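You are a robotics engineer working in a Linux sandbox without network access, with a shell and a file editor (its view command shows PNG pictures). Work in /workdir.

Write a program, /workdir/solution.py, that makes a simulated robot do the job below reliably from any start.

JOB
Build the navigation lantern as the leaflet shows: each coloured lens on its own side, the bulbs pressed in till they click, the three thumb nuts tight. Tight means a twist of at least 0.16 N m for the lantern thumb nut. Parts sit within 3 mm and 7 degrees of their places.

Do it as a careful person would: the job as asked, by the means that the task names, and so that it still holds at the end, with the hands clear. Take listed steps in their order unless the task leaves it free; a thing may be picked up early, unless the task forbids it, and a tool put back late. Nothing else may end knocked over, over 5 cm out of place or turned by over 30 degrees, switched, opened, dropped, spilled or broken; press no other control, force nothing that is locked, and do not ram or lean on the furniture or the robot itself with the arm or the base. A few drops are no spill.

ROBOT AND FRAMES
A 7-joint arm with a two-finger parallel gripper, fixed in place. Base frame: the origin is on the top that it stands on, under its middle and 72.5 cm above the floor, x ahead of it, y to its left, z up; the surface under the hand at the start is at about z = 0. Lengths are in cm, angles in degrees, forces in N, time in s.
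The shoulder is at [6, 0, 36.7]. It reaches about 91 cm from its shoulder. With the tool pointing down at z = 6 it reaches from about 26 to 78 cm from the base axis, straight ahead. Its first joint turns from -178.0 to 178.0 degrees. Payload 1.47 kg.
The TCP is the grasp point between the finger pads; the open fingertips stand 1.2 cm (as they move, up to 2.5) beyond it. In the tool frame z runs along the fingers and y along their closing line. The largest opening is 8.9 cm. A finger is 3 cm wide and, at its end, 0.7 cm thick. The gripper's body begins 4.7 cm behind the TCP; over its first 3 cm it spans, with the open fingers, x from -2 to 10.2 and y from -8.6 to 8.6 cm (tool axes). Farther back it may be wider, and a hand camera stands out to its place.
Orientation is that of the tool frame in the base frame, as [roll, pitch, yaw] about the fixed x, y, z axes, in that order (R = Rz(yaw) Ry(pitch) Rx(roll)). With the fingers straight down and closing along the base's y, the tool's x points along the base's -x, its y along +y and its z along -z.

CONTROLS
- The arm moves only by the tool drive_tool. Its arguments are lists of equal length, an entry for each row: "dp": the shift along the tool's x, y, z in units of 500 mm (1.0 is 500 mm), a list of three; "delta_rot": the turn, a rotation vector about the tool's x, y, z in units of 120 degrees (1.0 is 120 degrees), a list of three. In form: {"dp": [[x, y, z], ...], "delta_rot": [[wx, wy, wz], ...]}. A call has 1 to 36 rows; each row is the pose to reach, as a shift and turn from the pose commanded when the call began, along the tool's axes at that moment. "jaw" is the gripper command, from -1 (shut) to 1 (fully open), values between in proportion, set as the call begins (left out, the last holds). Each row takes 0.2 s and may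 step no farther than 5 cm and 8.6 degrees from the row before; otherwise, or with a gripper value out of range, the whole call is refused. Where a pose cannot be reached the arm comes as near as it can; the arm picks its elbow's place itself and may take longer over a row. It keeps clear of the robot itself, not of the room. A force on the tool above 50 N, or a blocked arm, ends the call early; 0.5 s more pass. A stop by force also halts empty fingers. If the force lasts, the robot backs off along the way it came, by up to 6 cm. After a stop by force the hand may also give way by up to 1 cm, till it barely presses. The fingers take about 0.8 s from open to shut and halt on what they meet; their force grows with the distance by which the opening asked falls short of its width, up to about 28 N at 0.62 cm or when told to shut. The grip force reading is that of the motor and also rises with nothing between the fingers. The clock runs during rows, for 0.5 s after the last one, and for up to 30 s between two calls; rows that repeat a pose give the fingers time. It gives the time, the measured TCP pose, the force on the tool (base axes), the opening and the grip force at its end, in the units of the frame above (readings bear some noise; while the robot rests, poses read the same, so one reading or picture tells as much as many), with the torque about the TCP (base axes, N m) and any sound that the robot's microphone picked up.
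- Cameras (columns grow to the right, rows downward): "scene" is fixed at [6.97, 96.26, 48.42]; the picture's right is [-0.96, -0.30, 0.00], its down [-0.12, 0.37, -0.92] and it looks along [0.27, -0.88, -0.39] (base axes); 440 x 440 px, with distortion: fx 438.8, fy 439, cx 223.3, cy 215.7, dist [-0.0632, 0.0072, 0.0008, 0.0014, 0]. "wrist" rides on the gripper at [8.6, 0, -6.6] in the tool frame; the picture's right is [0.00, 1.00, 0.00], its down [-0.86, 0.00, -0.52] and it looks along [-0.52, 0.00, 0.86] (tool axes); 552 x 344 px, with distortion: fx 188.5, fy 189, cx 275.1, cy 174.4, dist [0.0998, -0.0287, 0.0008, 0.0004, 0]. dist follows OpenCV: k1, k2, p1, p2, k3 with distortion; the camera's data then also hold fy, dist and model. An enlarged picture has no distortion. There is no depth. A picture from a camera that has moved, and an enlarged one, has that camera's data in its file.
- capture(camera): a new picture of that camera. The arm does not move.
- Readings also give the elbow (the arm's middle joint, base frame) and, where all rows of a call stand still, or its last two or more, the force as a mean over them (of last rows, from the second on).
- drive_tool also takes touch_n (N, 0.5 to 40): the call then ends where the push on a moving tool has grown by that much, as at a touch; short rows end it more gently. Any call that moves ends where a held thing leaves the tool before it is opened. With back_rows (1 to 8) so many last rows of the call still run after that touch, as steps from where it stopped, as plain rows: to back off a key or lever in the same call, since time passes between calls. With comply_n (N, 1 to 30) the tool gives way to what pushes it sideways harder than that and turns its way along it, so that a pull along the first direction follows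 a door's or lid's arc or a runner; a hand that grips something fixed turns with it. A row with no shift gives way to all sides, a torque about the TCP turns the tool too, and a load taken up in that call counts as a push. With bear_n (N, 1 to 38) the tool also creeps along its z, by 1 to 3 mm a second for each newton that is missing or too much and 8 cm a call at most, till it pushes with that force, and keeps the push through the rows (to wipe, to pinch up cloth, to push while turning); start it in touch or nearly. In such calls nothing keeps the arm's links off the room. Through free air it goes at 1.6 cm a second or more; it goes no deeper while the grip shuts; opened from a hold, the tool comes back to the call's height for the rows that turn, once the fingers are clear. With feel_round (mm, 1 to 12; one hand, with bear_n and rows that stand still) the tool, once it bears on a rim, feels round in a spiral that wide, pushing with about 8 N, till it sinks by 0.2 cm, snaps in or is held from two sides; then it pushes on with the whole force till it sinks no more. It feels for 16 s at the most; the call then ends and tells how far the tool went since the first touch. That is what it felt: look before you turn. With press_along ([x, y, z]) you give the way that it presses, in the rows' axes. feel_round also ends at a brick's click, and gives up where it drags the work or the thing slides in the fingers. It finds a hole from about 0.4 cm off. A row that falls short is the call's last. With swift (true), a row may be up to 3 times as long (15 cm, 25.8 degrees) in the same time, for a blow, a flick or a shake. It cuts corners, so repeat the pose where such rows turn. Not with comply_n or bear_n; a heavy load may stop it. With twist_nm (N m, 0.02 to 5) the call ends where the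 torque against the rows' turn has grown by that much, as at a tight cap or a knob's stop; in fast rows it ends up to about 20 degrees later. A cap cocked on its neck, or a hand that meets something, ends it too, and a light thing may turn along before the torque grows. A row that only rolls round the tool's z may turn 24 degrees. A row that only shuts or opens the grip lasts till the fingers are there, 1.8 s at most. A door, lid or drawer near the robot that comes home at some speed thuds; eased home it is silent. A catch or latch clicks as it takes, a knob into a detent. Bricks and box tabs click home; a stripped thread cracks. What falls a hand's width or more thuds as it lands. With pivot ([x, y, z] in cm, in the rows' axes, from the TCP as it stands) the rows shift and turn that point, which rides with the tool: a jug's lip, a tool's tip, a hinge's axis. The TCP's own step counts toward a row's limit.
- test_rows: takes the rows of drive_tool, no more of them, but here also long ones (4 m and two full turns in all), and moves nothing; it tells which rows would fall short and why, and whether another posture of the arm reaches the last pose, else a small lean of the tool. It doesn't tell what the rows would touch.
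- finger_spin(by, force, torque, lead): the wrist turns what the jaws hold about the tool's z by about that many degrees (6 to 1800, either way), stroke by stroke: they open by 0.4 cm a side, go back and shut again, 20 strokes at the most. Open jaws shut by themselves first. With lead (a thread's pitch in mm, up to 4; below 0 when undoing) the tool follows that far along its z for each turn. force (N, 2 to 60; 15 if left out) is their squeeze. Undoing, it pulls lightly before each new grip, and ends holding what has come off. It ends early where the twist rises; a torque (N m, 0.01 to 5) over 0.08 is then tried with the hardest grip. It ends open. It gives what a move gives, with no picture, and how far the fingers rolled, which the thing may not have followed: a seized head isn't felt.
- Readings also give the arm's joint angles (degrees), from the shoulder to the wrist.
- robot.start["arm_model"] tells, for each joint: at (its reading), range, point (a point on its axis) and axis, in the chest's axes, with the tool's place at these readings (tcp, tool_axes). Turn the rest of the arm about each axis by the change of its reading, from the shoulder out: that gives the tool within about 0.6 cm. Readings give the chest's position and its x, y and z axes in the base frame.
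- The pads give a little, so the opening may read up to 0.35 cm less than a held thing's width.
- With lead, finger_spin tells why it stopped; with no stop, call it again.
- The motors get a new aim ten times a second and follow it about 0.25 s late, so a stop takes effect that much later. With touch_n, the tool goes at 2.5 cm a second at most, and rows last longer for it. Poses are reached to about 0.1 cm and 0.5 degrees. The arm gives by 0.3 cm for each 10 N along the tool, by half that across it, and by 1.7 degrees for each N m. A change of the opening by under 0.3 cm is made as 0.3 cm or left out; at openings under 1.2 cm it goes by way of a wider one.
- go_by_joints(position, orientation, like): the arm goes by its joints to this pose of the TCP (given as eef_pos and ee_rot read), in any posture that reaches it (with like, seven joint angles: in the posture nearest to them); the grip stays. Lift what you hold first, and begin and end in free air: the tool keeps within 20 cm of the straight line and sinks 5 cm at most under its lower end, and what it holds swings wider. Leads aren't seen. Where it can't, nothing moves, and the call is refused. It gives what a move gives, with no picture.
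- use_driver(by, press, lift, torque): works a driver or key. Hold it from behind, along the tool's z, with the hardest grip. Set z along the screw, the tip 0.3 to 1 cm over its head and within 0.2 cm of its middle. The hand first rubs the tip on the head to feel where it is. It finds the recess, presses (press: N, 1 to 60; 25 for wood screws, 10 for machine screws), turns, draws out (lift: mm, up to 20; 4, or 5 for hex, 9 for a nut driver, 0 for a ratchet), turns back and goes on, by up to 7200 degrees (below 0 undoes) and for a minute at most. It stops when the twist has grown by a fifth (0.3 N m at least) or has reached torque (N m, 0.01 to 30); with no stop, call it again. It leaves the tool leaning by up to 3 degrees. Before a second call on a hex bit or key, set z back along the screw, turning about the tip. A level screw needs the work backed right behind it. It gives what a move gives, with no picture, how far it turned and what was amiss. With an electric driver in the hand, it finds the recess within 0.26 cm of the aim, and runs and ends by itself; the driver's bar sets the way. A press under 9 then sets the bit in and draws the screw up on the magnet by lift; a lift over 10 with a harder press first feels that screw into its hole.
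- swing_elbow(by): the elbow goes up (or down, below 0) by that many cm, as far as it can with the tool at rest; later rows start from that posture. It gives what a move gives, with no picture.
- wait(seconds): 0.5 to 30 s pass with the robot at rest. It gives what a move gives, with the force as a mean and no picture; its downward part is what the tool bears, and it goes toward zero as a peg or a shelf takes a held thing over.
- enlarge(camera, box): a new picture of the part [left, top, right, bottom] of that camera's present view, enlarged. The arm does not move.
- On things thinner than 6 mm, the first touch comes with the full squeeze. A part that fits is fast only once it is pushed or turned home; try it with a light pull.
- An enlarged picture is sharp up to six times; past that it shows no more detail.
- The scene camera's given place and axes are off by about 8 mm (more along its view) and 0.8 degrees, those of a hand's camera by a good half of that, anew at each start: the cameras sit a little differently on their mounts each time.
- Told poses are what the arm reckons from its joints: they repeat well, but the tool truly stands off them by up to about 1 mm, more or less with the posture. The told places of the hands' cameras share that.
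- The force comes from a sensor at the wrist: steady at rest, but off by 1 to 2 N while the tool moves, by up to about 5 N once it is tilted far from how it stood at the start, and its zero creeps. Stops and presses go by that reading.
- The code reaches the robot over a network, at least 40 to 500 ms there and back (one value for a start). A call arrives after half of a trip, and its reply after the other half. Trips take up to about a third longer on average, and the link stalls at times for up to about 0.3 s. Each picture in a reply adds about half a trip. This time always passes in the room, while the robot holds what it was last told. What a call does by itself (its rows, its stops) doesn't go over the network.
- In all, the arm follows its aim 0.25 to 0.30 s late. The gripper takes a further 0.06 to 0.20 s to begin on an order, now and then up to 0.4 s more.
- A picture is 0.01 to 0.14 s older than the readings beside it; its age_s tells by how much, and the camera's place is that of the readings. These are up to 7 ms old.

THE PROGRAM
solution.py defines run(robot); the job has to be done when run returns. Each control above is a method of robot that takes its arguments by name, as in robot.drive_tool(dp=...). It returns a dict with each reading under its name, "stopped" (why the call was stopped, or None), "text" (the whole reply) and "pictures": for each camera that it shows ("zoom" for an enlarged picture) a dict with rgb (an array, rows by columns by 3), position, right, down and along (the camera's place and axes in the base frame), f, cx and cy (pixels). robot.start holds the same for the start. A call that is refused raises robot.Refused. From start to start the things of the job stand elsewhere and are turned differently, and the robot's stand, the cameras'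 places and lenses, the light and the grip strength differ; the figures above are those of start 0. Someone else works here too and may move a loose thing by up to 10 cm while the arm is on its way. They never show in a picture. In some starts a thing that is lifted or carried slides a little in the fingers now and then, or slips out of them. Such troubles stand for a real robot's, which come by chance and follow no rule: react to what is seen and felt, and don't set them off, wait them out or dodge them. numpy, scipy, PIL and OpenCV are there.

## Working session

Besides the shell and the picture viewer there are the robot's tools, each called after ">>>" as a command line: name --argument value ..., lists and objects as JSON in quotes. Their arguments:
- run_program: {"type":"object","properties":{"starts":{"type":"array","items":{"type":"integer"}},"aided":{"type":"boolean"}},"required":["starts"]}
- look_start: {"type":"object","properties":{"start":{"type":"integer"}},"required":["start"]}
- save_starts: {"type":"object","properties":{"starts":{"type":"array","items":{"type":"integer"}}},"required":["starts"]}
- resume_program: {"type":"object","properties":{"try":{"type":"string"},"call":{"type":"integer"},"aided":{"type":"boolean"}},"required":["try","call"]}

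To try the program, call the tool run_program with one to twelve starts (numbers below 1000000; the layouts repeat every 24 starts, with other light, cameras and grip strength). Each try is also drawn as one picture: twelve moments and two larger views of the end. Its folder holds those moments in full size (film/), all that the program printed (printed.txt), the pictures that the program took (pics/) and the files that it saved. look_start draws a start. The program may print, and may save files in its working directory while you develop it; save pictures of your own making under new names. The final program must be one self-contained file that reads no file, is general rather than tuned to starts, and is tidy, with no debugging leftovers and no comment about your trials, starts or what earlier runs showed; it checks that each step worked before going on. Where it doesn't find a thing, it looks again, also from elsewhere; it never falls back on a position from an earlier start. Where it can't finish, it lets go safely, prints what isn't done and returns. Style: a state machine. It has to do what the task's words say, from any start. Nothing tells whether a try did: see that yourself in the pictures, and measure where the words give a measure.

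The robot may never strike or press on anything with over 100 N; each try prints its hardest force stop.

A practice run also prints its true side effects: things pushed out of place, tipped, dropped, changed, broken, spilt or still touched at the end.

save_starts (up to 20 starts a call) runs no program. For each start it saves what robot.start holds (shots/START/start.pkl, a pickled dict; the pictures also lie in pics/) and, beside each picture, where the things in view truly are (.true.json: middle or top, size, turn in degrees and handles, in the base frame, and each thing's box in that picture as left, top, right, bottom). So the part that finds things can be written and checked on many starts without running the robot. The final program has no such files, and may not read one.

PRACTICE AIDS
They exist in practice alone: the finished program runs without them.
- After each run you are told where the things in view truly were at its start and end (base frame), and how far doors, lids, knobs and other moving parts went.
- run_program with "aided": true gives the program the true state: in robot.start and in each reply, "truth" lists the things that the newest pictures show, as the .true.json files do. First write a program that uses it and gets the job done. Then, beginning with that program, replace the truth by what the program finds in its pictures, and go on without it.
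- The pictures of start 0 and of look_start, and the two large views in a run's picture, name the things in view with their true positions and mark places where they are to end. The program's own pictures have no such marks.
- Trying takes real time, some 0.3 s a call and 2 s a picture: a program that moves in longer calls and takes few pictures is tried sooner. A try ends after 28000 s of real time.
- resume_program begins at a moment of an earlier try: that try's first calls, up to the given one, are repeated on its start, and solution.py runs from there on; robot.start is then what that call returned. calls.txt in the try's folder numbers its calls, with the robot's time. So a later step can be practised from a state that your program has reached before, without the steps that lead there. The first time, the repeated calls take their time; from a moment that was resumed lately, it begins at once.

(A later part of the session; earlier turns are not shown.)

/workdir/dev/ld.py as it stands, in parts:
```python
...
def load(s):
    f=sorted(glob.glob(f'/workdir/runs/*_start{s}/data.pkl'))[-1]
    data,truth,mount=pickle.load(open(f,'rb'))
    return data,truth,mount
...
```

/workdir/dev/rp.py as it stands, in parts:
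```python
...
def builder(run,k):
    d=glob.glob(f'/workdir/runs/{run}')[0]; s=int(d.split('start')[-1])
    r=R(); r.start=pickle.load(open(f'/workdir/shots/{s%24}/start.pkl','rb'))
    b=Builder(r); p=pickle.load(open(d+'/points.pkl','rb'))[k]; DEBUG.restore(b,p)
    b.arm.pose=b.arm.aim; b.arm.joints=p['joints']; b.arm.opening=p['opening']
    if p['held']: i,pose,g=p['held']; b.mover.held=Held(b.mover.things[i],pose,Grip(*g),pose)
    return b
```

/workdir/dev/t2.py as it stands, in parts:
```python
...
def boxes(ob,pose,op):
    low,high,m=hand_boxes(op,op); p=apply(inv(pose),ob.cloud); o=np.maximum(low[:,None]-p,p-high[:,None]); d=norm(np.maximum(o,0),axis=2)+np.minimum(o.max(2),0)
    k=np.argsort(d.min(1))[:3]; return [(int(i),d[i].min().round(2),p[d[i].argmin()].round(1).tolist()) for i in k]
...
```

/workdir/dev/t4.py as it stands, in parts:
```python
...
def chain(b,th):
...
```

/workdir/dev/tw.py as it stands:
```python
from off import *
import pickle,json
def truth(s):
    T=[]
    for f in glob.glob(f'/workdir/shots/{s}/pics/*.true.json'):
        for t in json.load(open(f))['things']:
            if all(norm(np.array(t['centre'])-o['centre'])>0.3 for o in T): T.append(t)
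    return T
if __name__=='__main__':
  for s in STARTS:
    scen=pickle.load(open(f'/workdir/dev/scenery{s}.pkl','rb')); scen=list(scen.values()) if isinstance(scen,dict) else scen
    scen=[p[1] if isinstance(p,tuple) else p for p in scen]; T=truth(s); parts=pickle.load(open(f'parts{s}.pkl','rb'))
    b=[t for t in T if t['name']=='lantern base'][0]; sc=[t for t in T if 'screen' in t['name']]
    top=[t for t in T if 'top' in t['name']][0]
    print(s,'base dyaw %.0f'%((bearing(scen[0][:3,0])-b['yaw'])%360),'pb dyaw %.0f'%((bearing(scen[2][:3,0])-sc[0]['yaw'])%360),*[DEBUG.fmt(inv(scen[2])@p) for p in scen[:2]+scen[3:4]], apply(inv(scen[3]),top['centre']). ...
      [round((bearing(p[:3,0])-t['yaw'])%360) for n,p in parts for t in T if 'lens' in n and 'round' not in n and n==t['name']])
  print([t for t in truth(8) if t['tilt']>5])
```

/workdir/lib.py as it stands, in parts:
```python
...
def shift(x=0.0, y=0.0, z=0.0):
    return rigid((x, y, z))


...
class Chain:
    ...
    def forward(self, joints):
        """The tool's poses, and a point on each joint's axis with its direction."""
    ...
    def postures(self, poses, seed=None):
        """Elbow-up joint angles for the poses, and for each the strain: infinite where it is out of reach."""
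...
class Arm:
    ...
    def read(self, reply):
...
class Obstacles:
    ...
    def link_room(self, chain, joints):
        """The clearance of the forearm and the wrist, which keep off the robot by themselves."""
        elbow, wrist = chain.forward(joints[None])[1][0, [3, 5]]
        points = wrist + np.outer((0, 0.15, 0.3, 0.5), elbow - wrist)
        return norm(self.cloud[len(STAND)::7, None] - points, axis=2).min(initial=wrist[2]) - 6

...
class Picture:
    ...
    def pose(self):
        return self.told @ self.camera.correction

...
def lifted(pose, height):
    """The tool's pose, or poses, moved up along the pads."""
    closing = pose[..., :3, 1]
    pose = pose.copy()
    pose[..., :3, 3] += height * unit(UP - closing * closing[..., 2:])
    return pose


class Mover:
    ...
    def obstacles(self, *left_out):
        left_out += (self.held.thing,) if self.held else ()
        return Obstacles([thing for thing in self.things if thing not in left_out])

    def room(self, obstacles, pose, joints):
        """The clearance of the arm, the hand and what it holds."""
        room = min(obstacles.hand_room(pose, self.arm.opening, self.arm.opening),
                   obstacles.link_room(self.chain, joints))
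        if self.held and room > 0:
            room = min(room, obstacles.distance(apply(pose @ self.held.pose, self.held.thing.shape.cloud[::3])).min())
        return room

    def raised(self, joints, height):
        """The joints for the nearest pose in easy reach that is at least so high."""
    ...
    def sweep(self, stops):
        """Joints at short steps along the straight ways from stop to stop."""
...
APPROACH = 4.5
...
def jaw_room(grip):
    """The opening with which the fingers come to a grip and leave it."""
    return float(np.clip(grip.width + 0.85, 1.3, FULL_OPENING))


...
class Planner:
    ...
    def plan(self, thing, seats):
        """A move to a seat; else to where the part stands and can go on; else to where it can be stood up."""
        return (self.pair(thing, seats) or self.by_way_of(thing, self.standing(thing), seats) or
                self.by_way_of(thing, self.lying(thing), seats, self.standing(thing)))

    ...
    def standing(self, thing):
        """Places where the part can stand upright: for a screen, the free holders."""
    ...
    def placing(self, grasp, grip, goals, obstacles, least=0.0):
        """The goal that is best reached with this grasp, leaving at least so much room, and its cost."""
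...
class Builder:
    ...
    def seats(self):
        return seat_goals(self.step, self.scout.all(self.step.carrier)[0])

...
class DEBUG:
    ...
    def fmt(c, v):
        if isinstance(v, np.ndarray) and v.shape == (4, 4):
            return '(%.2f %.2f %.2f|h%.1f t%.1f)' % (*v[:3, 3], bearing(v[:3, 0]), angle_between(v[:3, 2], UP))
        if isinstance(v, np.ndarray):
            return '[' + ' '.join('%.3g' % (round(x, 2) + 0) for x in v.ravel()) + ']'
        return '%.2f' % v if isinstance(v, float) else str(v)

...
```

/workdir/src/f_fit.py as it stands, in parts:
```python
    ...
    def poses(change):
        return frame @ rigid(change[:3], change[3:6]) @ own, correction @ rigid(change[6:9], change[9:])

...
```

```bash
cd /workdir; cat src/l_build.py; cat dev/ed.py dev/lg.sh dev/rp.py dev/rs.py dev/debug.py
```

```text
# -------------------------------------------------------------------------------------------------- state machine

class State(Enum):
    """Each state is handled by the builder's method of the same name, which gives the next state."""
    SURVEY = 'survey'
    CHOOSE = 'choose'
    PICK = 'pick'
    CARRY = 'carry'
    SEAT = 'seat'
    PARK = 'park'
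    CHECK = 'check'
    PRESS = 'press'
    RUN_DOWN = 'run_down'
    TIGHTEN = 'tighten'
    RECOVER = 'recover'
    DONE = 'done'


NUDGES = [np.eye(4)] + [rigid((x * k, y * k, 0), (0, 0, turn * k)) for k in (1, 2) for x, y, turn in (
    (0.1, 0, 0), (-0.1, 0, 0), (0, 0.1, 0), (0, -0.1, 0), (0, 0, 1), (0, 0, -1))]
# How far a seated part's middle, and its farthest point, may seem to be off. A nut is only set on its rod at first.
TOLERANCES = {NUT: (0.8, 0.8), RED_LENS: (0.25, 0.42), GREEN_LENS: (0.25, 0.42), WHITE_LENS: (0.25, 0.42)}
TIGHTENING_TORQUE = 0.24
MOST_SETBACKS, MOST_STATES = 16, 160


class Builder:
    def __init__(self, robot):
        self.arm = Arm(robot)
        self.mover = Mover(self.arm, Camera(robot, self.arm), [])
        self.scout, self.hand = Scout(self.mover), Hand(self.mover)
        self.planner = Planner(self.mover, self.scout)
        self.seated, self.last_seen, self.tight = [], [], []
        self.thing = self.move = self.goals = self.goal = None
        self.surveyed = False
        self.counts = Counter()

    def run(self):
        state = State.SURVEY
        state = DEBUG.resume(self) or state  # DEBUG
        try:
            while state is not State.DONE:
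                DEBUG.say('==', state.name, len(self.seated))  # DEBUG
                DEBUG.watch()  # DEBUG
                if self.count('states') > MOST_STATES:
                    raise Stuck('a step makes no headway')
                try:
                    state = getattr(self, state.value)()
                except (Setback, self.arm.robot.Refused) as setback:
                    DEBUG.say('SETBACK', setback); DEBUG.checkpoint(self, 'setback')  # DEBUG
                    self.counts['misfits'] += state in (State.SEAT, State.CHECK)
                    if self.count('setbacks') > MOST_SETBACKS:
                        raise Stuck(setback) from None
                    state = State.RECOVER
            print('The lantern is built and its three nuts are tight.')
        except Stuck as reason:
            left = [step.shape.name for step in STEPS[len(self.seated):]] + ['tightening the nuts']
            print(f'Giving up: {reason}. Not done: {", ".join(left)}.')
        self.leave()

    def count(self, event):
        """Counts an event within the present step."""
        self.counts[event] += 1
        return self.counts[event]

    @property
    def step(self):
        return STEPS[len(self.seated)]

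    def seats(self):
        return seat_goals(self.step, self.scout.all(self.step.carrier)[0])

    def loose(self, shape):
        return [thing for thing in self.scout.all(shape) if thing not in self.seated]

    def survey(self):
        self.scout.survey()
        self.surveyed = True
        return State.CHOOSE

    def choose(self):
        """Finds a part for the next step, and a way to pick it up."""
        DEBUG.checkpoint(self, 'choose')  # DEBUG
        if len(self.seated) == len(STEPS) and DEBUG.EARLY: return State.DONE  # DEBUG
        if len(self.seated) == len(STEPS):
            return State.RUN_DOWN
        shape = self.step.shape
        if not self.loose(shape):
            self.scout.hunt(shape, self.last_seen[-1:])
        parts = sorted(self.loose(shape), key=lambda thing: (thing is not self.thing, thing.tilt > 20,
                                                             awkwardness(thing.middle)))
        for self.thing in parts:
            if not self.scout.inspect(self.thing):
                self.last_seen.append(self.thing.middle)
                raise Setback(f'the {shape.name} has gone from its place')
            self.goals = self.seats()
            self.goal = min(self.goals.poses, key=lambda pose: unlikeness(shape, pose, self.thing.pose))
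            if self.verdict(self.thing.pose) is not State.CHOOSE:
                return State.CHECK
            self.move = self.planner.plan(self.thing, self.goals)
            if self.move:
                return State.PICK
        for self.thing in parts:
            self.move = self.planner.shifting(self.thing, self.goals)
            if self.move:
                return State.PICK
        raise Setback(f'no way to grasp the {shape.name}')

    def pick(self):
        if self.count('picks') > 12:
            raise Stuck(f'the {self.thing.shape.name} was picked up many times in vain')
        self.counts['tries'] = self.counts['slides'] = 0
        self.planner.shunned.append(self.thing.pose @ self.move.grasp)
        self.hand.pick(self.thing, self.move)
        self.planner.shunned.pop()
        return State.CARRY

    def carry(self):
        """Takes the held part over its seat if the grasp allows, else over a place to set it down."""
        if self.knows_grasp():
            self.count('doubts')
            self.hand.measure()
            self.counts['doubts'] = 0
        self.take_over(self.places())
        return State.SEAT if self.goals.carrier else State.PARK

    def places(self):
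        """Where the held part may go, best first."""
        if self.knows_grasp():
            if self.counts['tries'] < len(NUDGES):
                yield self.seats()
            if self.counts['tries'] < 2 * len(NUDGES):
                yield self.planner.standing(self.thing)
        if self.move.goal[2, 3] < FLOOR_TOP - 0.3 and self.thing.shape is not SCREEN:
            yield ranked([self.move.goal])
        yield self.planner.lying(self.thing)
        yield self.any_place()

    def any_place(self):
        return self.planner.parking(self.thing, headings(self.arm.pose @ self.mover.held.pose))

    def take_over(self, choices):
        """Takes the held part over the best goal of the first choice that has one in reach."""
        held = self.mover.held
        for self.goals in choices:
            self.goal = self.planner.placing(inv(held.pose), held.grip, self.goals, self.mover.obstacles(), -0.13)[1]
            if self.goal is not None:
                return self.mover.travel(shift(z=self.goals.rise) @ self.goal @ inv(held.pose))
        raise Setback(f'no place for the {self.thing.shape.name}')

    def knows_grasp(self):
        return not self.move.grip.play and self.counts['doubts'] < 2

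    def has_slid(self):
        """Whether the part has slid in the fingers, so that its way must be planned anew."""
        return self.knows_grasp() and self.hand.measure() and self.count('slides') < 4

    def sight(self):
        """The shift of the seat as it is seen from here."""
        carrier = self.goals.carrier
        shape = CUP_RINGS if carrier.shape is PARTS_BOARD else SOCKETS if len(self.seated) < 9 else carrier.shape
        picture = self.mover.camera.shoot(apply(carrier.pose, shape.edges[:, :3].mean(0)), 5 if shape is SOCKETS else 11)
        obstacles = Obstacles([thing for thing in self.mover.things if thing is not carrier])
        pose = fit(shape, carrier.pose, [picture], (0.15, 0.15, 0.01, 0, 0, 0.3), 0.2, obstacles=obstacles)
        score = support(shape, pose, [picture], obstacles)
        DEBUG.note('sight', shape, pose, [picture], score, (pose - carrier.pose)[:3, 3], turn_of(pose @ inv(carrier.pose)))  # DEBUG
        if score < 0.15 and len(self.seated) < 3:
            raise Setback('the sockets are not where they were')
        return np.eye(4) if shape is BASE or score < 0.45 else pose @ inv(carrier.pose)

    def seat(self):
        """Lines the held part up with its seat by sight, and feels it in."""
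        shape, entry, home, hand = self.thing.shape, self.goals.entry, self.goals.home, self.hand
        for height in (entry + 0.7, entry + 0.4):
            if self.has_slid():
                return State.CARRY
            goal = self.sight() @ self.goal
            frame = rigid(goal[:3, 3]) @ spin(bearing(self.arm.aim[:3, 1]) + 90)
            goal = frame @ NUDGES[self.counts['tries'] % len(NUDGES)] @ inv(frame) @ goal
            if hand.lower(goal, height, 4) > height + 0.25:
                self.planner.shunned.append(self.arm.aim)
                self.counts['tries'] += len(NUDGES) // 2 + 1
                raise Setback(f'the {shape.name} met something over its seat')
        if shape is BULB:
            height = hand.lower(goal, -0.3, 22)
            if 'snap' not in self.arm.text and height < home:
                height = hand.lower(goal, -0.5, 36)
        else:
            height = hand.lower(goal, max(entry - 0.8, -0.15), 3)
            if height < entry - 0.2:
                height = hand.lower(goal, -0.15, 3 if shape is NUT else 7)
        if height > home:
            hand.withdraw(entry + 0.7 - height)
            return State.SEAT if self.count('tries') % len(NUDGES) else State.CARRY
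        hand.release(APPROACH)
        self.thing.pose = self.goal
        return State.CHOOSE if self.goals.carrier.shape is PARTS_BOARD else State.CHECK

    def park(self):
        """Sets the held part down on a board, to grasp it anew."""
        if self.has_slid():
            return State.CARRY
        self.hand.lower(self.goal, -0.3 if self.goal[2, 3] < 1 else 0.0, 3)
        self.hand.release(APPROACH)
        self.counts['doubts'] = 0
        return State.CHOOSE

    def verdict(self, pose):
        """What a part in that pose calls for: CHECK if it sits in its seat, PRESS if it stands in it, else CHOOSE."""
        shape = self.thing.shape
        off = apply(pose, shape.middle) - apply(self.goal, shape.middle)
        if shape is BULB and norm(off[:2]) < 0.35 and 0.25 < off[2] < 1.3:
            return State.PRESS
        middle, farthest = TOLERANCES.get(shape, (0.25, 0.3))
        return State.CHECK if norm(off) < middle and unlikeness(shape, pose, self.goal) < farthest else State.CHOOSE

    def check(self):
        """Looks whether the part sits in its seat: from where the hand is, and in doubt from two sides."""
        thing, shape = self.thing, self.thing.shape
        picture, obstacles = self.hand.picture_of(shape, self.goal), self.mover.obstacles(thing)
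        pose = fit(shape, self.goal, [picture], (0.1, 0.1, 0.2, 2, 2, 2), 0.25, obstacles=obstacles)
        score = support(shape, pose, [picture], obstacles)
        DEBUG.note('check', shape, pose, [picture], score, (pose - self.goal)[:3, 3], unlikeness(shape, pose, self.goal))  # DEBUG
        if score < 0.5 or unlikeness(shape, pose, self.goal) > 0.2 or shape is DECK:
            thing.pose = self.goal
            if not self.scout.inspect(thing, trust=0.05 * (shape not in (DECK, NUT))):
                self.last_seen.append(thing.middle)
                raise Setback(f'the {shape.name} is not in its seat')
            pose = thing.pose
        if self.verdict(pose) is State.PRESS:
            return State.PRESS
        if self.verdict(pose) is State.CHOOSE:
            raise Setback(f'the {shape.name} does not sit right')
        thing.pose = pose if shape in (DECK, NUT) else self.goal
        self.seated.append(thing)
        self.counts.clear()
        self.planner.shunned.clear()
        return State.CHOOSE

    def press(self):
        """Presses a bulb that stands in its socket home with the fingertips."""
        if self.count('presses') > 3:
            raise Stuck('a bulb does not click home')
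        grip = Grip(None, None, 0.0, 0.0)
        grasp = shift(z=BULB.cloud[:, 2].max() + tip_reach(0)) @ DOWN
        goal = self.planner.placing(grasp, grip, self.seats(), self.mover.obstacles(self.thing))[1]
        if goal is None:
            raise Setback('no way to press the bulb')
        self.arm.jaw(0)
        self.mover.travel(shift(z=3) @ goal @ grasp)
        self.arm.drive([shift(z=-0.8) @ goal @ grasp], step=0.4, touch_n=38)
        self.hand.withdraw(APPROACH)
        return State.CHECK

    def turn_nut(self, nut, angle):
        """Screws a nut on by about that angle or till it is tight: how far it turned, and whether it is tight."""
        grip = NUT.grips[0]
        nut.pose = rigid(nut.pose[:3, 3])
        self.hand.reach_for(nut, self.planner.screwing(nut, grip), grip)
        turned, tight = 0.0, False
        while turned < angle - 20 and not tight:
            rolled, tight = self.arm.screw(min(angle - turned, 1000), TIGHTENING_TORQUE)
            DEBUG.say('screwed', rolled, tight, self.arm.pose[:3, 3])  # DEBUG
            if rolled < 5 and not tight:
                raise Setback('the fingers did not turn the nut')
            turned += rolled
        nut.pose = shift(z=-THREAD_PITCH * turned / 360) @ nut.pose
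        self.hand.withdraw(APPROACH)
        return turned, tight

    def run_down(self):
        """Runs the nuts down till just over the top, which one nut alone would tip."""
        for nut in self.scout.all(NUT):
            if not self.scout.inspect(nut):
                raise Stuck('a nut has left its rod')
            play = nut.middle[2] - NUT.middle[2] - NUT_SEAT
            if play > 0.2:
                self.turn_nut(nut, (play - 0.08) / THREAD_PITCH * 360)
                return State.RUN_DOWN
        return State.TIGHTEN

    def tighten(self):
        """Tightens the nuts in turn, till none of the three turns any more."""
        nuts = self.scout.all(NUT)
        turns = self.count('turns')
        if turns > 24:
            raise Stuck('the nuts do not come tight')
        turned, tight = self.turn_nut(nuts[turns % 3], 360)
        self.tight = self.tight + [turned] if tight and turned < 30 else [turned] * tight
        return State.DONE if len(self.tight) == 3 else State.TIGHTEN

    def recover(self):
        """Takes the hand up, and goes on with what it holds or starts the step anew."""
        self.arm.rest()
        if self.mover.held and not self.hand.holds():
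            self.thing.pose = self.arm.pose @ self.mover.held.pose
            self.last_seen.append(self.thing.middle)
            self.mover.things.remove(self.thing)
            self.mover.held = None
        if self.arm.aim[2, 3] < 22:
            self.hand.withdraw(APPROACH)
        if self.counts['misfits'] > (2 if self.seated else 0):
            self.counts['misfits'] = 0
            self.scout.follow(self.scout.all(BASE)[0], self.seated)
        return State.CARRY if self.mover.held else State.CHOOSE if self.surveyed else State.SURVEY

    def leave(self):
        """Sets down whatever is still held, and takes the hand clear."""
        if self.hand.holds():
            with contextlib.suppress(Setback):
                self.take_over([self.any_place()])
            self.arm.drive([shift(z=-self.arm.aim[2, 3]) @ self.arm.aim], step=0.5, touch_n=3)
            self.hand.release(APPROACH)
        self.hand.withdraw(6)


def run(robot):
    Builder(robot).run()
def sub(f,a,b):
    f='/workdir/src/'+[n for n in __import__('os').listdir('/workdir/src') if n.startswith(f)][0]
    s=open(f).read(); assert s.count(a)==1,(f,a,s.count(a)); open(f,'w').write(s.replace(a,b))
#!/bin/bash
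# lg.sh RUN from-regex count width [drop-regex]
sed -E "s/stopped: stopped in row/row/; s/: the force on the tool changed.*//; s/^([0-9]+)\/[0-9]+/\1/; s/starboard |lantern |light |anchor //" /workdir/runs/$1/log.txt | grep -vE '> .* op [0-9.]+$|checkpoint' | awk -v r="$2" 'f||$0~r{f=1;print}' | grep -vE "${5:-^$}" | head -${3:-60} | cut -c1-${4:-170}
from off import *
import pickle
class R:
    class Refused(Exception): pass
def builder(run,k):
    d=glob.glob(f'/workdir/runs/{run}')[0]; s=int(d.split('start')[-1])
    r=R(); r.start=pickle.load(open(f'/workdir/shots/{s%24}/start.pkl','rb'))
    b=Builder(r); p=pickle.load(open(d+'/points.pkl','rb'))[k]; DEBUG.restore(b,p)
    b.arm.pose=b.arm.aim; b.arm.joints=p['joints']; b.arm.opening=p['opening']
    if p['held']: i,pose,g=p['held']; b.mover.held=Held(b.mover.things[i],pose,Grip(*g),pose)
    return b
"""rs.py RUN checkpoint: builds a solution.py that resumes there, prints the call number"""
import sys,glob,pickle,re,os
d=glob.glob(f'/workdir/runs/{sys.argv[1]}')[0]; p=pickle.load(open(d+'/points.pkl','rb'))[int(sys.argv[2])]
os.system('/workdir/dev/mk.sh d')
open('/workdir/solution.py','a').write(f'\nDEBUG.RESUME={pickle.dumps(p)!r}\n')
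print(p['why'],p['clock'],len(p['seated']))
for l in open(d+'/calls.txt'):
    m=re.findall(r'[\d.]+',l)
    if len(m)>1 and abs(float(m[1])-p['clock'])<1.5: print(l.strip()[:100])


class DEBUG:
    import pickle, time
    count, trace, clock, t0, quiet = 0, [], 0, time.time(), False

    @classmethod
    def number(c):
        c.count += 1
        return c.count - 1

    @classmethod
    def fmt(c, v):
        if isinstance(v, np.ndarray) and v.shape == (4, 4):
            return '(%.2f %.2f %.2f|h%.1f t%.1f)' % (*v[:3, 3], bearing(v[:3, 0]), angle_between(v[:3, 2], UP))
        if isinstance(v, np.ndarray):
            return '[' + ' '.join('%.3g' % (round(x, 2) + 0) for x in v.ravel()) + ']'
        return '%.2f' % v if isinstance(v, float) else str(v)

    @classmethod
    def say(c, *a):
        if not c.quiet:
            with open('log.txt', 'a') as f:
                f.write('%d/%d ' % (c.clock, c.time.time() - c.t0) + ' '.join(map(c.fmt, a)) + '\n')

    @classmethod
    def note(c, label, shape, pose, pictures, *a):
        if c.quiet:
            return
        c.say('#%d' % len(c.trace), label, shape.name, pose, *a)
        c.trace.append((label, shape.name, pose, [(p.number, p.told, p.f, p.centre, p.tool, p.opening) for p in pictures], pictures[0].camera.correction))
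        c.pickle.dump(c.trace, open('trace.pkl', 'wb'))

    @classmethod
    def reply(c, r):
        c.clock = r.get('clock', c.clock)
        known = ('clock', 'eef_pos', 'ee_rot', 'ft_force', 'wrist_torque', 'opening', 'gripper_force', 'joint angles', 'elbow', 'chest', 'mean force', 'picture', 'text', 'arm_model', 'truth', 'joints allow')
        odd = [(k + ": " + str(v))[:(140 if "reach" in k else 60)] for k, v in r.items() if not k.startswith(known) and v is not None]
        if odd:
            c.say('   >', np.array(r['eef_pos']), 'F', np.array(r['ft_force']), 'op', r['opening'], *odd)

    points, RESUME, EARLY, CAP = [], None, False, 5400

    @classmethod
    def watch(c):
        if c.time.time() - c.t0 > c.CAP:
            raise Stuck('real time cap')

    @classmethod
    def checkpoint(c, b, why):
        m = b.mover; ts = m.things; ix = lambda t: ts.index(t) if t in ts else None
        c.points.append(dict(why=why, clock=c.clock, things=[(t.shape.name, t.pose) for t in ts], seated=[ix(t) for t in b.seated], thing=ix(b.thing),
                             mounts=list(m.camera.mounts), mount=m.camera.mount, correction=m.camera.correction, aim=b.arm.aim, opening=b.arm.opening, joints=b.arm.joints,
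                             held=m.held and (ix(m.held.thing), m.held.pose, tuple(m.held.grip)), last_seen=list(b.last_seen)))
        c.say('checkpoint', len(c.points) - 1)
        c.pickle.dump(c.points, open('points.pkl', 'wb'))

    @classmethod
    def restore(c, b, p):
        by = {v.name: v for v in globals().values() if isinstance(v, Shape)}
        m = b.mover; m.things[:] = [Thing(by[n], pose) for n, pose in p['things']]
        b.seated = [m.things[i] for i in p['seated']]; b.thing = None if p['thing'] is None else m.things[p['thing']]
        m.camera.mounts, m.camera.mount, m.camera.correction = p['mounts'], p['mount'], p['correction']
        b.arm.aim, b.last_seen, b.surveyed = p['aim'], p['last_seen'], True

    @classmethod
    def resume(c, b):
        if c.RESUME:
            c.restore(b, c.pickle.loads(c.RESUME))
            return State.CHOOSE
```

```bash
cd /workdir; dev/lg.sh 027_start8 '^5[0-9][0-9] ' 45 170; echo; dev/lg.sh 027_start3 '^3[6-9][0-9] ' 60 170
```

```text
505 lower to 2.30 with 4 at 2.32 [0.3 0.1 0.2]
505 #100 in hand screen (44.00 6.48 5.72|h134.9 t0.2) 0.65 0.67 0 [-0.06 -0.03 -0.03] [0 -0.1 -0.21]
505 #101 sight sockets (46.06 4.36 0.01|h135.1 t0.0) 0.55 [0.06 -0.01 0] [0 0 -0.03]
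506 lower to 2.00 with 4 at 1.97 [0.2 -0.1 0]
508 lower to 0.80 with 3 at 0.81 [0.1 0.4 0.1]
509 lower to -0.15 with 7 at 0.05 [-1 0.3 4.5]
512 == CHECK 3
512 #102 check screen (44.10 6.35 3.42|h135.7 t1.0) 0.52 [0.05 0.03 0.01] 0.14
512 == CHOOSE 4
518 #103 inspect screen (22.67 -6.22 0.90|h44.7 t0.4) 0.75 [0.75 0.61]
518 == PICK 4
528 #104 last look screen (22.69 -6.26 0.89|h44.8 t0.1) 0.82 [0.01 -0.03 -0.01]
532 closed 0.28 0.30 lean 30.10
533 == CARRY 4
533 #105 in hand screen (22.63 -6.20 5.36|h45.0 t0.2) 0.93 0.93 0 [-0.02 -0.05 -0.01] [0.01 -0.03 -0.27]
533 SETBACK no clear way for the arm
533 == RECOVER 4
536 == CARRY 4
536 #106 in hand screen (22.65 -6.23 9.89|h45.0 t0.2) 0.94 0.94 0 [-0.02 -0.05 -0.01] [-0.01 -0.04 -0.26]
536 SETBACK no clear way for the arm
536 == RECOVER 4
539 == CARRY 4
539 #107 in hand screen (22.65 -6.16 14.50|h45.0 t0.2) 0.96 0.96 0 [-0.02 -0.05 -0.01] [0.01 -0.04 -0.27]
539 SETBACK no clear way for the arm
539 == RECOVER 4
542 == CARRY 4
542 #108 in hand screen (22.65 -6.18 18.95|h45.0 t0.1) 0.95 0.95 0 [-0.01 -0.05 -0.01] [-0.02 -0.04 -0.25]
542 SETBACK no clear way for the arm
542 == RECOVER 4
544 == CARRY 4
544 #109 in hand screen (22.64 -6.19 18.92|h45.0 t0.2) 0.95 0.95 0 [-0.01 -0.05 -0.01] [-0.01 -0.03 -0.26]
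544 SETBACK no clear way for the arm
544 == RECOVER 4
545 == CARRY 4
545 #110 in hand screen (22.64 -6.19 18.92|h45.0 t0.2) 0.95 0.95 0 [-0.01 -0.05 -0.01] [-0.02 -0.03 -0.25]
545 SETBACK no clear way for the arm
545 == RECOVER 4
547 == CARRY 4
547 #111 in hand screen (22.63 -6.20 18.92|h45.0 t0.2) 0.95 0.95 0 [-0.02 -0.05 -0.01] [-0.01 -0.04 -0.26]
547 SETBACK no clear way for the arm
547 == RECOVER 4
549 == CARRY 4
549 #112 in hand screen (22.63 -6.20 18.92|h45.0 t0.2) 0.95 0.95 0 [-0.02 -0.05 -0.01] [-0.01 -0.04 -0.26]
549 SETBACK no clear way for the arm
549 == RECOVER 4

366 #74 last look screen (20.63 -18.79 0.83|h-89.8 t0.1) 0.90 [0.08 -0.15 0]
370 closed 0.27 0.30 lean 0.06
371 == CARRY 4
371 #75 in hand screen (20.64 -18.64 5.30|h-90.4 t0.2) 0.88 0.88 0 [0.04 0.05 0.02] [-0.03 -0.01 0.29]
375 == SEAT 4
375 #76 in hand screen (34.04 5.85 16.45|h-168.2 t0.2) 0.67 0.67 0 [0.03 0.04 0.01] [0.01 0.34 0.3]
375 #77 sight sockets (31.29 5.18 0.00|h-101.1 t0.0) 0.36 [-0.01 -0.03 0] [0 0 -0.09]
381 lower to 2.30 with 4 at 2.31 [0.8 0.3 -0.2]
381 #78 sight sockets (31.23 5.20 0.00|h-100.9 t0.0) 0.31 [-0.07 -0.01 0] [0 0 0.07]
382 lower to 2.00 with 4 at 1.98 [0.3 0.3 -0.1]
384 lower to 0.80 with 3 at 0.75 [0.3 0.3 -0.1]
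385    > [32.9 5.59 9.22] F [-0.3 0.6 0] op 0.27 row 2
385 lower to -0.15 with 7 at 0.56 [-0.3 0.6 0]
386 == SEAT 4
386 #79 sight sockets (31.30 5.22 0.00|h-101.0 t0.0) 0.36 [0.01 0 0] [0 0 0]
387 lower to 2.30 with 4 at 2.28 [0.3 0 -0.4]
387 #80 sight sockets (31.23 5.21 0.00|h-100.9 t0.0) 0.31 [-0.06 -0.01 0] [0 0 0.07]
388 lower to 2.00 with 4 at 1.91 [0.1 0.3 -0.1]
389 lower to 0.80 with 3 at 0.79 [0.3 0 0]
390    > [33 5.67 9.18] F [0.1 0.3 -0.1] op 0.27 row 2
390 lower to -0.15 with 7 at 0.52 [0.1 0.3 -0.1]
391 == SEAT 4
391 #81 sight sockets (31.32 5.23 0.00|h-101.0 t0.0) 0.35 [0.02 0.02 0] [0 0 -0.05]
393 lower to 2.30 with 4 at 2.30 [0.1 0.3 -0.1]
393 #82 sight sockets (31.23 5.20 0.00|h-100.9 t0.0) 0.32 [-0.07 -0.02 0] [0 0 0.05]
394 lower to 2.00 with 4 at 1.94 [0.4 0.3 0.1]
395 lower to 0.80 with 3 at 0.76 [0.4 0.2 0.1]
396    > [32.9 5.63 9.07] F [0.5 0 -0.1] op 0.27 row 2
396 lower to -0.15 with 7 at 0.41 [0.5 0 -0.1]
398 == CHECK 4
398 #83 check screen (34.00 5.77 3.40|h-168.5 t0.0) 0.00 [0 0 0] 0.00
405 #84 inspect screen (34.30 5.70 3.77|h-171.5 t4.1) 0.46 [0 0.46 0.4]
405 SETBACK the screen does not sit right
405 == RECOVER 4
407 == CHOOSE 4
414 #85 inspect screen (34.33 5.78 3.77|h-167.6 t12.5) 0.56 [0 0.56]
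414 == PICK 4
421 SETBACK no clear way for the arm
421 == RECOVER 4
423 == CHOOSE 4
428 #86 inspect screen (34.39 5.80 3.80|h-167.7 t13.8) 0.57 [0 0.57]
428 == PICK 4
437 SETBACK no clear way for the arm
437 == RECOVER 4
439 == CHOOSE 4
443 #87 inspect screen (34.34 5.79 3.83|h-167.2 t13.1) 0.64 [0.38 0.64]
443 == PICK 4
454 SETBACK no clear way for the arm
454 == RECOVER 4
456 == CHOOSE 4
462 #88 inspect screen (34.38 5.79 3.79|h-167.4 t13.1) 0.54 [0 0.54]
462 == PICK 4
474 SETBACK no clear way for the arm
474 == RECOVER 4
475 == CHOOSE 4
479 #89 inspect screen (34.34 5.77 3.79|h-167.6 t13.0) 0.54 [0 0.54]
479 == PICK 4
491 SETBACK no clear way for the arm
491 == RECOVER 4
492 == CHOOSE 4
```

```bash
cd /workdir; cat src/e_camera.py; cat dev/t2.py | head -30; cat dev/pl.py
```

```text
# --------------------------------------------------------------------------------------------------------- camera

class Camera:
    """The wrist camera: its told place on the tool, and the correction to that which calibration finds."""

    def __init__(self, robot, arm):
        self.robot, self.arm = robot, arm
        first = robot.start['pictures']['wrist']
        self.f, self.centre = first['f'], np.array([first['cx'], first['cy']])
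        self.size = np.array(first['rgb'].shape[1::-1])
        self.mounts = [inv(arm.pose) @ told_pose(first)]
        self.mount, self.correction = self.mounts[0], np.eye(4)

    def shoot(self, point, radius):
        """An enlarged picture of what lies within the radius of the point.

        The camera's told place is steadier than the tool's, so the arm takes its bearings from each picture.
        """
        x, y, depth = apply(inv(self.arm.pose @ self.mount @ self.correction), point)
        depth = max(depth, 3.0)
        middle = np.clip(self.centre + self.f * np.array([x, y]) / depth, 30, self.size - 30)
        half = max(self.f * radius / depth * (1 + (x * x + y * y) / depth ** 2), 30)
        box = np.concatenate([np.maximum(middle - half, 0), np.minimum(middle + half, self.size)])
        shot = self.robot.enlarge(camera='wrist', box=[int(v) for v in box])['pictures']['zoom']
        if self.arm.pose is not self.arm.aim:
            self.mounts.append(inv(self.arm.pose) @ told_pose(shot))
            mean = np.mean(self.mounts, 0)
            self.mount = rigid(mean[:3, 3], turn_of(mean))
        self.arm.pose = self.arm.aim = told_pose(shot) @ inv(self.mount)
        return Picture(shot, self, self.arm.pose, self.arm.opening)


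def told_pose(shot):
    return rigid(shot['position'], turn_of(np.column_stack([shot['right'], shot['down'], shot['along']])))


class Picture:
    """An enlarged picture, as the logarithm of its colours."""

    def __init__(self, shot, camera, tool, opening):
        self.log = np.log(shot['rgb'].astype(np.float32) + 12)
        self.f, self.centre = shot['f'], np.array([shot['cx'], shot['cy']])
        self.size = np.array(self.log.shape[1::-1])
        self.told, self.camera, self.tool, self.opening = told_pose(shot), camera, tool, opening
        self.number = DEBUG.number()  # DEBUG

    @property
    def pose(self):
        return self.told @ self.camera.correction

    @property
    def eye(self):
        return self.pose[:3, 3]

    def project(self, points, pose=None):
        """The pixels and depths of the points."""
        seen = apply(inv(self.pose if pose is None else pose), points)
        depth = np.maximum(seen[..., 2], 1.0)
        return self.centre + self.f * seen[..., :2] / depth[..., None], depth

    def sample(self, pixels, image=None):
        return cv2.remap(self.log if image is None else image, pixels.astype(np.float32), None, cv2.INTER_LINEAR,
                         borderMode=cv2.BORDER_REPLICATE)

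    def on_level(self, pixels, height):
        """The points at that height which the pixels show."""
        rays = np.insert((pixels - self.centre) / self.f, 2, 1, axis=-1) @ self.pose[:3, :3].T
        return self.eye + rays * (height - self.eye[2]) / np.minimum(rays[..., 2:], -0.01)

    def shows(self, points, border=4):
        """Which of the points are in the picture and not behind a finger."""
        pixels, depth = self.project(points)
        inside = ((pixels > border) & (pixels < self.size - border)).all(-1) & (depth > 1)
        low, high, _ = hand_boxes(self.opening + 0.15 if self.opening > 1 else 0, self.opening + 0.3)
        eye = apply(inv(self.tool), self.eye)
        rays = apply(inv(self.tool), points)[..., None, :] - eye + 1e-9
        a, b = (low[:12] - eye) / rays, (high[:12] - eye) / rays
        enter, leave = np.minimum(a, b).max(-1), np.maximum(a, b).min(-1)
        return inside & ~((enter < leave) & (enter < 1) & (leave > 0)).any(-1)
from rp import *
from ov import trace,note
def boxes(ob,pose,op):
    low,high,m=hand_boxes(op,op); p=apply(inv(pose),ob.cloud); o=np.maximum(low[:,None]-p,p-high[:,None]); d=norm(np.maximum(o,0),axis=2)+np.minimum(o.max(2),0)
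    k=np.argsort(d.min(1))[:3]; return [(int(i),d[i].min().round(2),p[d[i].argmin()].round(1).tolist()) for i in k]
if __name__=='__main__':
  for run,n in (('026_start1',186),('026_start13',158),('026_start23',None)):
    P=pickle.load(open(f'/workdir/runs/{run}/points.pkl','rb'))
    k=[i for i,p in enumerate(P) if p['why']=='setback' and p['held'] and len(p['seated'])==6][0]
    b=builder(run,k); print(run,DEBUG.fmt(b.arm.aim),boxes(b.mover.obstacles(),b.arm.aim,0.64), DEBUG.fmt(inv(b.scout.all(BASE)[0].pose)@b.arm.aim@b.mover.held.pose))
from tw import *
import pickle,sys
from multiprocessing import Pool
class R0: pass
ALL=os.environ.get('ALL')
def world(s):
    r=R0(); r.start=pickle.load(open(f'/workdir/shots/{s}/start.pkl','rb'))
    arm=Arm(r); cam=Camera(r,arm); things=[]; mv=Mover(arm,cam,things); sc=Scout(mv); pl=Planner(mv,sc)
    T=truth(s); scr=[t for t in T if 'screen' in t['name']]; R=spin(scr[0]['yaw']+90)
    c=np.mean([t['centre'] for t in scr],0)*[1,1,0]; assert len(scr)==3
    pb=rigid(c)@R@shift(11,-0.5,0)
    things+=[Thing(PARTS_BOARD,pb),Thing(LENS_BOARD,pb@shift(0,49.5,0)),Thing(LEAFLET,pb@shift(18.5,25,0))]
    for t in T:
        if t['name'] not in NAMES: continue
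        sh=NAMES[t['name']]; c=np.array(t['centre'])
        if sh is BASE: things.append(Thing(sh,rigid(c*[1,1,0])@spin(t['yaw']-90))); continue
        R=spin(t['yaw']+(90 if 'lens' in sh.name else 0))@pitch(t['tilt'])
        things.append(Thing(sh,sh.standard(rigid(c)@R@shift(*-sh.middle))))
    return mv,sc,pl
def go(s):
    mv,sc,pl=world(s); out=[f'start {s} base '+DEBUG.fmt(sc.all(BASE)[0].pose)]; seated=[]
    for step in STEPS:
        seat=sc.all(step.carrier)[0].pose@step.seat; goals=seat_goals(step,sc.all(step.carrier)[0])
        loose=[t for t in sc.all(step.shape) if t not in seated]
        if not loose: continue
        th=min(loose,key=lambda t:(t.tilt>20,awkwardness(t.middle))); msg=f'  {step.shape.name[:12]:12s} {DEBUG.fmt(th.pose)}'
        for k in range(4):
            t=time.time(); m=pl.plan(th,goals) or (msg:=msg+" ROUGH") and pl.shifting(th,goals); dt=time.time()-t
            if m is None: msg+=f' NO PLAN {dt:.1f}s'; break
            done=any(np.allclose(m.goal,g) for g in goals.poses)
            msg+=f' | {"seat" if done else "park"} {leaning(th.pose@m.grasp):.0f}>{leaning(m.goal@m.grasp):.0f} {dt:.1f}s'
            th.pose=m.goal
            if done: break
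        th.pose=seat; seated.append(th); (out.append(msg) if ALL or 'NO' in msg or 'ROUGH' in msg or msg.count('| ')>2 or ('park' in msg and th.shape not in (BULB,NUT)) else 0)
    return '\n'.join(out)
if __name__=='__main__':
    for o in Pool(2).imap(go,[int(a) for a in sys.argv[1:]] or range(24)): print(o,flush=True)
```

```bash
cd /workdir/dev; cat > t10.py <<'E'
from rp import *
from t2 import boxes
import sys
run=sys.argv[1]; t0=float(sys.argv[2])
P=pickle.load(open(f'/workdir/runs/{run}/points.pkl','rb'))
k=[i for i,p in enumerate(P) if p['clock']>=t0][0]
b=builder(run,k); print(P[k]['why'],P[k]['clock'],b.arm.joints, DEBUG.fmt(b.arm.aim))
m=b.mover
def cw(start,end,ob):
    print('start',start.round(),'end',end.round())
    ends=m.chain.forward(np.array([start,end]))[0]
    rooms=np.array([m.room(ob,*at) for at in zip(ends,(start,end))]); print(rooms, DEBUG.fmt(ends[1]))
    for height in (18,26,37,44):
        a,c=m.raised(start,height),m.raised(end,height)
        joints=m.sweep([start,a,c,end]); poses=m.chain.forward(joints)[0]
        r=np.array([m.room(ob,*at) for at in zip(poses,joints)]); i=r.argmin()
        print(height,a.round(),c.round(),len(r),i,r[i].round(2),DEBUG.fmt(poses[i]),'link',round(ob.link_room(m.chain,joints[i]),2),boxes(ob,poses[i],b.arm.opening)[:1])
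if m.held:
    g=b.seats(); goal=b.planner.placing(inv(m.held.pose),m.held.grip,g,m.obstacles(),-0.13)[1]
    goal=shift(z=g.rise)@goal@inv(m.held.pose)
else:
    mv=b.planner.plan(b.thing,b.seats()); goal=lifted(b.thing.pose@mv.grasp,APPROACH); b.arm.opening=jaw_room(mv.grip); print(mv.grip)
start,end=m.chain.postures([b.arm.aim,goal])[0]
start[6]+=360*round((b.arm.joints[6]-start[6])/360)
cw(start,end,m.obstacles())
E
OMP_NUM_THREADS=1 python t10.py 027_start8 532; OMP_NUM_THREADS=1 python t10.py 027_start8 543;  OMP_NUM_THREADS=1 python t10.py 027_start3 420
```

```text
setback 533.5 [-24.5  -4.1  25.7 168.3 -28.8  41.6 -17.9] (23.31 -5.61 10.36|h44.7 t149.8)
setback 544.2 [-16.  -37.1  21.8 163.7  -8.4  73.3 -41.6] (23.31 -5.60 23.92|h44.8 t149.9)
setback 421.9 [-16.6 -17.1  21.2 150.   14.1  55.2  24.1] (36.74 4.37 22.54|h-29.9 t170.1)
Grip(point=array([0. , 0. , 3.5]), closing=array([0., 1., 0.]), width=0.3, depth=0.7, cost=0.0, play=0.0)
start [  5. -16.   0. 150.   7.  54.  30.] end [ 11. -13.   0. 176.  -1.   5.  -0.]
[3.   0.39] (34.21 5.80 13.62|h12.4 t167.5)
18 [  5. -16.   0. 150.   7.  54.  30.] [ 12. -24.   0. 172.  -0.  19.  -0.] 19 16 0.21 (35.09 5.96 15.72|h12.4 t167.5) link 17.98 [(2, np.float64(0.36), [1.4, 0.3, 1.0])]
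26 [  4. -20.   0. 147.   6.  61.  31.] [ 12. -44.   0. 168.  -0.  43.  -1.] 25 22 0.24 (35.03 5.93 16.48|h12.4 t167.5) link 18.73 [(1, np.float64(0.34), [1.2, -0.3, 2.4])]
37 [  4. -26.   0. 133.   6.  81.  33.] [ 12. -50.   0. 153.  -0.  65.  -1.] 37 35 0.21 (35.05 5.95 14.91|h12.4 t167.5) link 17.21 [(1, np.float64(0.35), [1.2, -0.3, 2.3])]
44 [  4. -26.   0. 122.   6.  92.  33.] [ 12. -49.   0. 141.  -0.  75.  -1.] 45 42 0.18 (36.12 6.15 16.12|h12.4 t167.5) link 18.18 [(1, np.float64(0.32), [0.1, -0.3, 2.4])]Traceback (most recent call last):
  File "/workdir/dev/t10.py", line 20, in <module>
    goal=shift(z=g.rise)@goal@inv(m.held.pose)
         ~~~~~~~~~~~~~~~^~~~~
ValueError: matmul: Input operand 1 does not have enough dimensions (has 0, gufunc core with signature (n?,k),(k,m?)->(n?,m?) requires 1)
Traceback (most recent call last):
  File "/workdir/dev/t10.py", line 20, in <module>
    goal=shift(z=g.rise)@goal@inv(m.held.pose)
         ~~~~~~~~~~~~~~~^~~~~
ValueError: matmul: Input operand 1 does not have enough dimensions (has 0, gufunc core with signature (n?,k),(k,m?)->(n?,m?) requires 1)
```

```bash
cd /workdir/dev; python - <<'E'
s=open('t10.py').read()
s=s.replace("g=b.seats(); goal=b.planner.placing(inv(m.held.pose),m.held.grip,g,m.obstacles(),-0.13)[1]","""g=b.seats(); goal=b.planner.placing(inv(m.held.pose),m.held.grip,g,m.obstacles(),-0.13)[1]
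    if goal is None: print('no seat'); g=b.planner.standing(b.thing); goal=b.planner.placing(inv(m.held.pose),m.held.grip,g,m.obstacles(),-0.13)[1]; print(DEBUG.fmt(goal))""")
open('t10.py','w').write(s)
E
OMP_NUM_THREADS=1 python t10.py 027_start8 532; OMP_NUM_THREADS=1 python t10.py 027_start8 543; cd ..; dev/lg.sh 027_start8 '^4[6-9][0-9] ' 14 170
```

```text
setback 533.5 [-24.5  -4.1  25.7 168.3 -28.8  41.6 -17.9] (23.31 -5.61 10.36|h44.7 t149.8)
no seat
(28.40 -0.62 0.94|h45.2 t0.0)
start [  0.  -3.   0. 168. -31.  43. -16.] end [ 12.   6.   0. 156. -22.  47. -14.]
[3.    1.127] (29.06 -0.03 10.44|h44.9 t150.0)
18 [  4. -24.   0. 167. -22.  62. -26.] [ 14. -10.   0. 155. -17.  62. -20.] 13 11 0.97 (29.30 -0.10 12.34|h44.7 t149.9) link 18.55 [(16, np.float64(1.57), [11.5, 3.0, -9.7])]
26 [  6. -37.   0. 161. -19.  81. -32.] [ 15. -21.   0. 149. -15.  79. -24.] 21 19 0.7 (29.61 -0.15 12.31|h44.7 t149.8) link 18.39 [(16, np.float64(1.3), [11.3, 2.8, -9.7])]
37 [  8. -42.   0. 146. -18. 101. -36.] [ 16. -27.   0. 136. -14.  98. -28.] 37 34 0.09 (30.51 -0.20 13.38|h44.5 t149.5) link 19.02 [(16, np.float64(0.69), [11.3, 2.1, -8.5])]
44 [  9. -41.   0. 134. -19. 111. -39.] [ 16. -27.   0. 124. -15. 109. -30.] 45 41 -0.45 (31.62 -0.22 14.71|h44.4 t149.3) link 19.87 [(16, np.float64(0.15), [11.1, 1.5, -6.9])]
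setback 544.2 [-16.  -37.1  21.8 163.7  -8.4  73.3 -41.6] (23.31 -5.60 23.92|h44.8 t149.9)
no seat
(28.40 -0.62 0.94|h45.2 t0.0)
start [  6. -34.   0. 163. -19.  76. -31.] end [ 12.   6.   0. 156. -22.  47. -14.]
[3.    1.124] (29.06 -0.03 10.44|h44.9 t150.0)
18 [  6. -34.   0. 163. -19.  76. -31.] [ 14. -10.   0. 155. -17.  62. -20.] 11 9 0.97 (29.30 -0.10 12.34|h44.8 t149.9) link 18.55 [(16, np.float64(1.57), [11.5, 3.0, -9.7])]
26 [  6. -37.   0. 161. -19.  81. -32.] [ 15. -21.   0. 149. -15.  79. -24.] 15 13 0.69 (29.61 -0.15 12.32|h44.7 t149.8) link 18.4 [(16, np.float64(1.29), [11.3, 2.8, -9.7])]
37 [  8. -42.   0. 146. -18. 101. -37.] [ 16. -27.   0. 136. -14.  98. -28.] 29 26 0.09 (30.51 -0.20 13.38|h44.5 t149.5) link 19.02 [(16, np.float64(0.69), [11.3, 2.1, -8.5])]
44 [  9. -41.   0. 134. -18. 111. -39.] [ 16. -27.   0. 124. -15. 109. -30.] 35 31 -0.45 (31.61 -0.22 14.72|h44.4 t149.3) link 19.87 [(16, np.float64(0.15), [11.1, 1.5, -6.9])]
460 == SEAT 2
460 #88 in hand bulb (46.48 7.14 5.41|h-59.6 t1.1) 0.75 0.75 0 [-0.21 -0.05 -0.06] [-0.48 -2.11 0]
460 == CARRY 2
460 #89 in hand bulb (46.44 7.19 5.31|h-59.6 t0.9) 0.79 0.79 0 [-0.08 0 0.09] [-0.02 0.2 -0.01]
465 == SEAT 2
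465 #90 in hand bulb (46.58 7.08 16.61|h-59.6 t0.6) 0.73 0.73 0 [-0.07 0.01 0.08] [-0.59 0.46 -0.04]
465 #91 sight sockets (46.03 4.41 0.01|h135.2 t0.0) 0.88 [0.03 0.04 0] [0 0 0.05]
472 lower to 1.85 with 4 at 1.83 [0.6 0.2 0.3]
472 #92 in hand bulb (46.49 7.24 5.32|h-60.1 t0.6) 0.78 0.78 0 [-0.07 0 0.08] [0.14 0.25 0]
472 #93 sight sockets (46.07 4.38 0.01|h135.2 t0.0) 0.73 [0.07 0 0] [0 0 0.08]
473 lower to 1.55 with 4 at 1.57 [0.3 0 0.1]
475 lower to -0.30 with 22 at -0.23 [-1.1 0.3 3]
476 lower to -0.50 with 36 at -0.25 [-3.2 -0.1 8.8]
479 == CHECK 2
```

```bash
cd /workdir; grep -E 'calibrated|inspect|last look|check |sight' runs/027_start3/log.txt | head -42 | cut -c1-190; ls runs/027_start3; ls shots/3
```

```text
38/58 #2 calibrated sockets (31.30 5.22 0.00|h-101.0 t0.0) 0.92 0.76 0.89 0.94 0.86 0.93 0.75 (0.08 -0.45 0.10|h0.1 t0.1)
71/184 #16 inspect lantern top (43.37 42.96 1.06|h155.5 t9.8) 0.70 [0.7 0.7]
99/284 #33 inspect bulb (26.52 -21.66 0.92|h9.0 t0.5) 0.81 [0.81 0.81]
113/328 #34 last look bulb (26.60 -21.63 0.92|h9.1 t0.0) 0.87 [0.07 0.03 0]
124/349 #37 sight sockets (31.25 5.22 0.00|h-100.9 t0.0) 0.94 [-0.05 0.01 0] [0 0 0.01]
131/363 #39 sight sockets (31.27 5.25 0.00|h-100.9 t0.0) 0.90 [-0.03 0.04 0] [0 0 0.03]
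138/371 #40 check bulb (33.33 3.26 3.53|h124.0 t0.6) 0.92 [0.04 0.01 0.08] 0.10
146/382 #41 inspect bulb (41.67 -23.11 1.53|h-53.4 t88.3) 0.83 [0.82 0.83]
158/403 #42 last look bulb (41.72 -22.87 1.57|h-113.7 t88.4) 0.82 [0.05 0.24 0.03]
186/453 #45 inspect bulb (40.19 -23.94 0.78|h-7.7 t0.9) 0.74 [0.74 0.74]
193/462 #46 last look bulb (40.17 -23.93 0.79|h-7.7 t0.1) 0.84 [0 0.01 0.01]
202/485 #49 sight sockets (31.30 5.19 0.00|h-100.9 t0.0) 0.90 [0.01 -0.03 0] [0 0 0.02]
209/499 #51 sight sockets (31.28 5.23 0.00|h-100.9 t0.0) 0.73 [-0.01 0.01 0] [0 0 0.05]
216/507 #52 check bulb (31.87 7.97 3.50|h34.0 t0.6) 0.91 [0.04 0.01 0.05] 0.08
225/521 #53 inspect bulb (33.63 -34.11 0.77|h110.0 t89.7) 0.86 [0.86 0.85]
241/549 #54 last look bulb (33.71 -34.00 0.78|h-160.2 t89.9) 0.86 [0.08 0.11 0.02]
268/595 #57 inspect bulb (40.26 -24.03 0.85|h-44.3 t0.9) 0.84 [0.83 0.84]
280/626 #58 last look bulb (40.29 -24.10 0.85|h-44.3 t0.1) 0.83 [0.03 -0.04 0.01]
291/648 #61 sight sockets (31.30 5.17 0.00|h-101.0 t0.0) 0.88 [0 -0.05 0] [0 0 0.01]
298/661 #63 sight sockets (31.25 5.21 0.00|h-101.0 t0.0) 0.69 [-0.04 -0.01 0] [0 0 -0.06]
304/668 #64 check bulb (28.73 4.08 3.53|h-70.8 t0.2) 0.90 [0.01 -0.05 0.08] 0.09
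313/678 #65 inspect light screen (20.55 -26.65 0.81|h89.8 t0.3) 0.81 [0.81 0.81]
319/685 #66 last look light screen (20.54 -26.50 0.82|h90.0 t0.1) 0.90 [-0.01 0.14 0.01]
332/708 #69 sight sockets (31.23 5.22 0.00|h-101.0 t0.0) 0.52 [-0.06 0.01 0] [0 0 -0.04]
338/719 #71 sight sockets (31.26 5.27 -0.00|h-100.9 t0.0) 0.52 [-0.03 0.05 0] [0 0 0.04]
344/730 #72 check light screen (30.77 2.50 3.31|h-99.6 t1.1) 0.59 [0 0 -0.09] 0.16
355/741 #73 inspect light screen (20.56 -18.64 0.82|h-89.9 t0.3) 0.84 [0.84 0.84]
366/751 #74 last look light screen (20.63 -18.79 0.83|h-89.8 t0.1) 0.90 [0.08 -0.15 0]
375/767 #77 sight sockets (31.29 5.18 0.00|h-101.1 t0.0) 0.36 [-0.01 -0.03 0] [0 0 -0.09]
381/778 #78 sight sockets (31.23 5.20 0.00|h-100.9 t0.0) 0.31 [-0.07 -0.01 0] [0 0 0.07]
386/787 #79 sight sockets (31.30 5.22 0.00|h-101.0 t0.0) 0.36 [0.01 0 0] [0 0 0]
387/790 #80 sight sockets (31.23 5.21 0.00|h-100.9 t0.0) 0.31 [-0.06 -0.01 0] [0 0 0.07]
391/800 #81 sight sockets (31.32 5.23 0.00|h-101.0 t0.0) 0.35 [0.02 0.02 0] [0 0 -0.05]
393/803 #82 sight sockets (31.23 5.20 0.00|h-100.9 t0.0) 0.32 [-0.07 -0.02 0] [0 0 0.05]
398/815 #83 check light screen (34.00 5.77 3.40|h-168.5 t0.0) 0.00 [0 0 0] 0.00
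405/824 #84 inspect light screen (34.30 5.70 3.77|h-171.5 t4.1) 0.46 [0 0.46 0.4]
414/835 #85 inspect light screen (34.33 5.78 3.77|h-167.6 t12.5) 0.56 [0 0.56]
428/856 #86 inspect light screen (34.39 5.80 3.80|h-167.7 t13.8) 0.57 [0 0.57]
443/885 #87 inspect light screen (34.34 5.79 3.83|h-167.2 t13.1) 0.64 [0.38 0.64]
462/925 #88 inspect light screen (34.38 5.79 3.79|h-167.4 t13.1) 0.54 [0 0.54]
479/953 #89 inspect light screen (34.34 5.77 3.79|h-167.6 t13.0) 0.54 [0 0.54]
497/985 #90 inspect light screen (34.34 5.77 3.84|h-167.5 t12.9) 0.63 [0.09 0.63]
calls.txt
film
film.png
log.txt
pics
points.pkl
printed.txt
solution.py
trace.pkl
pics
start.pkl
```

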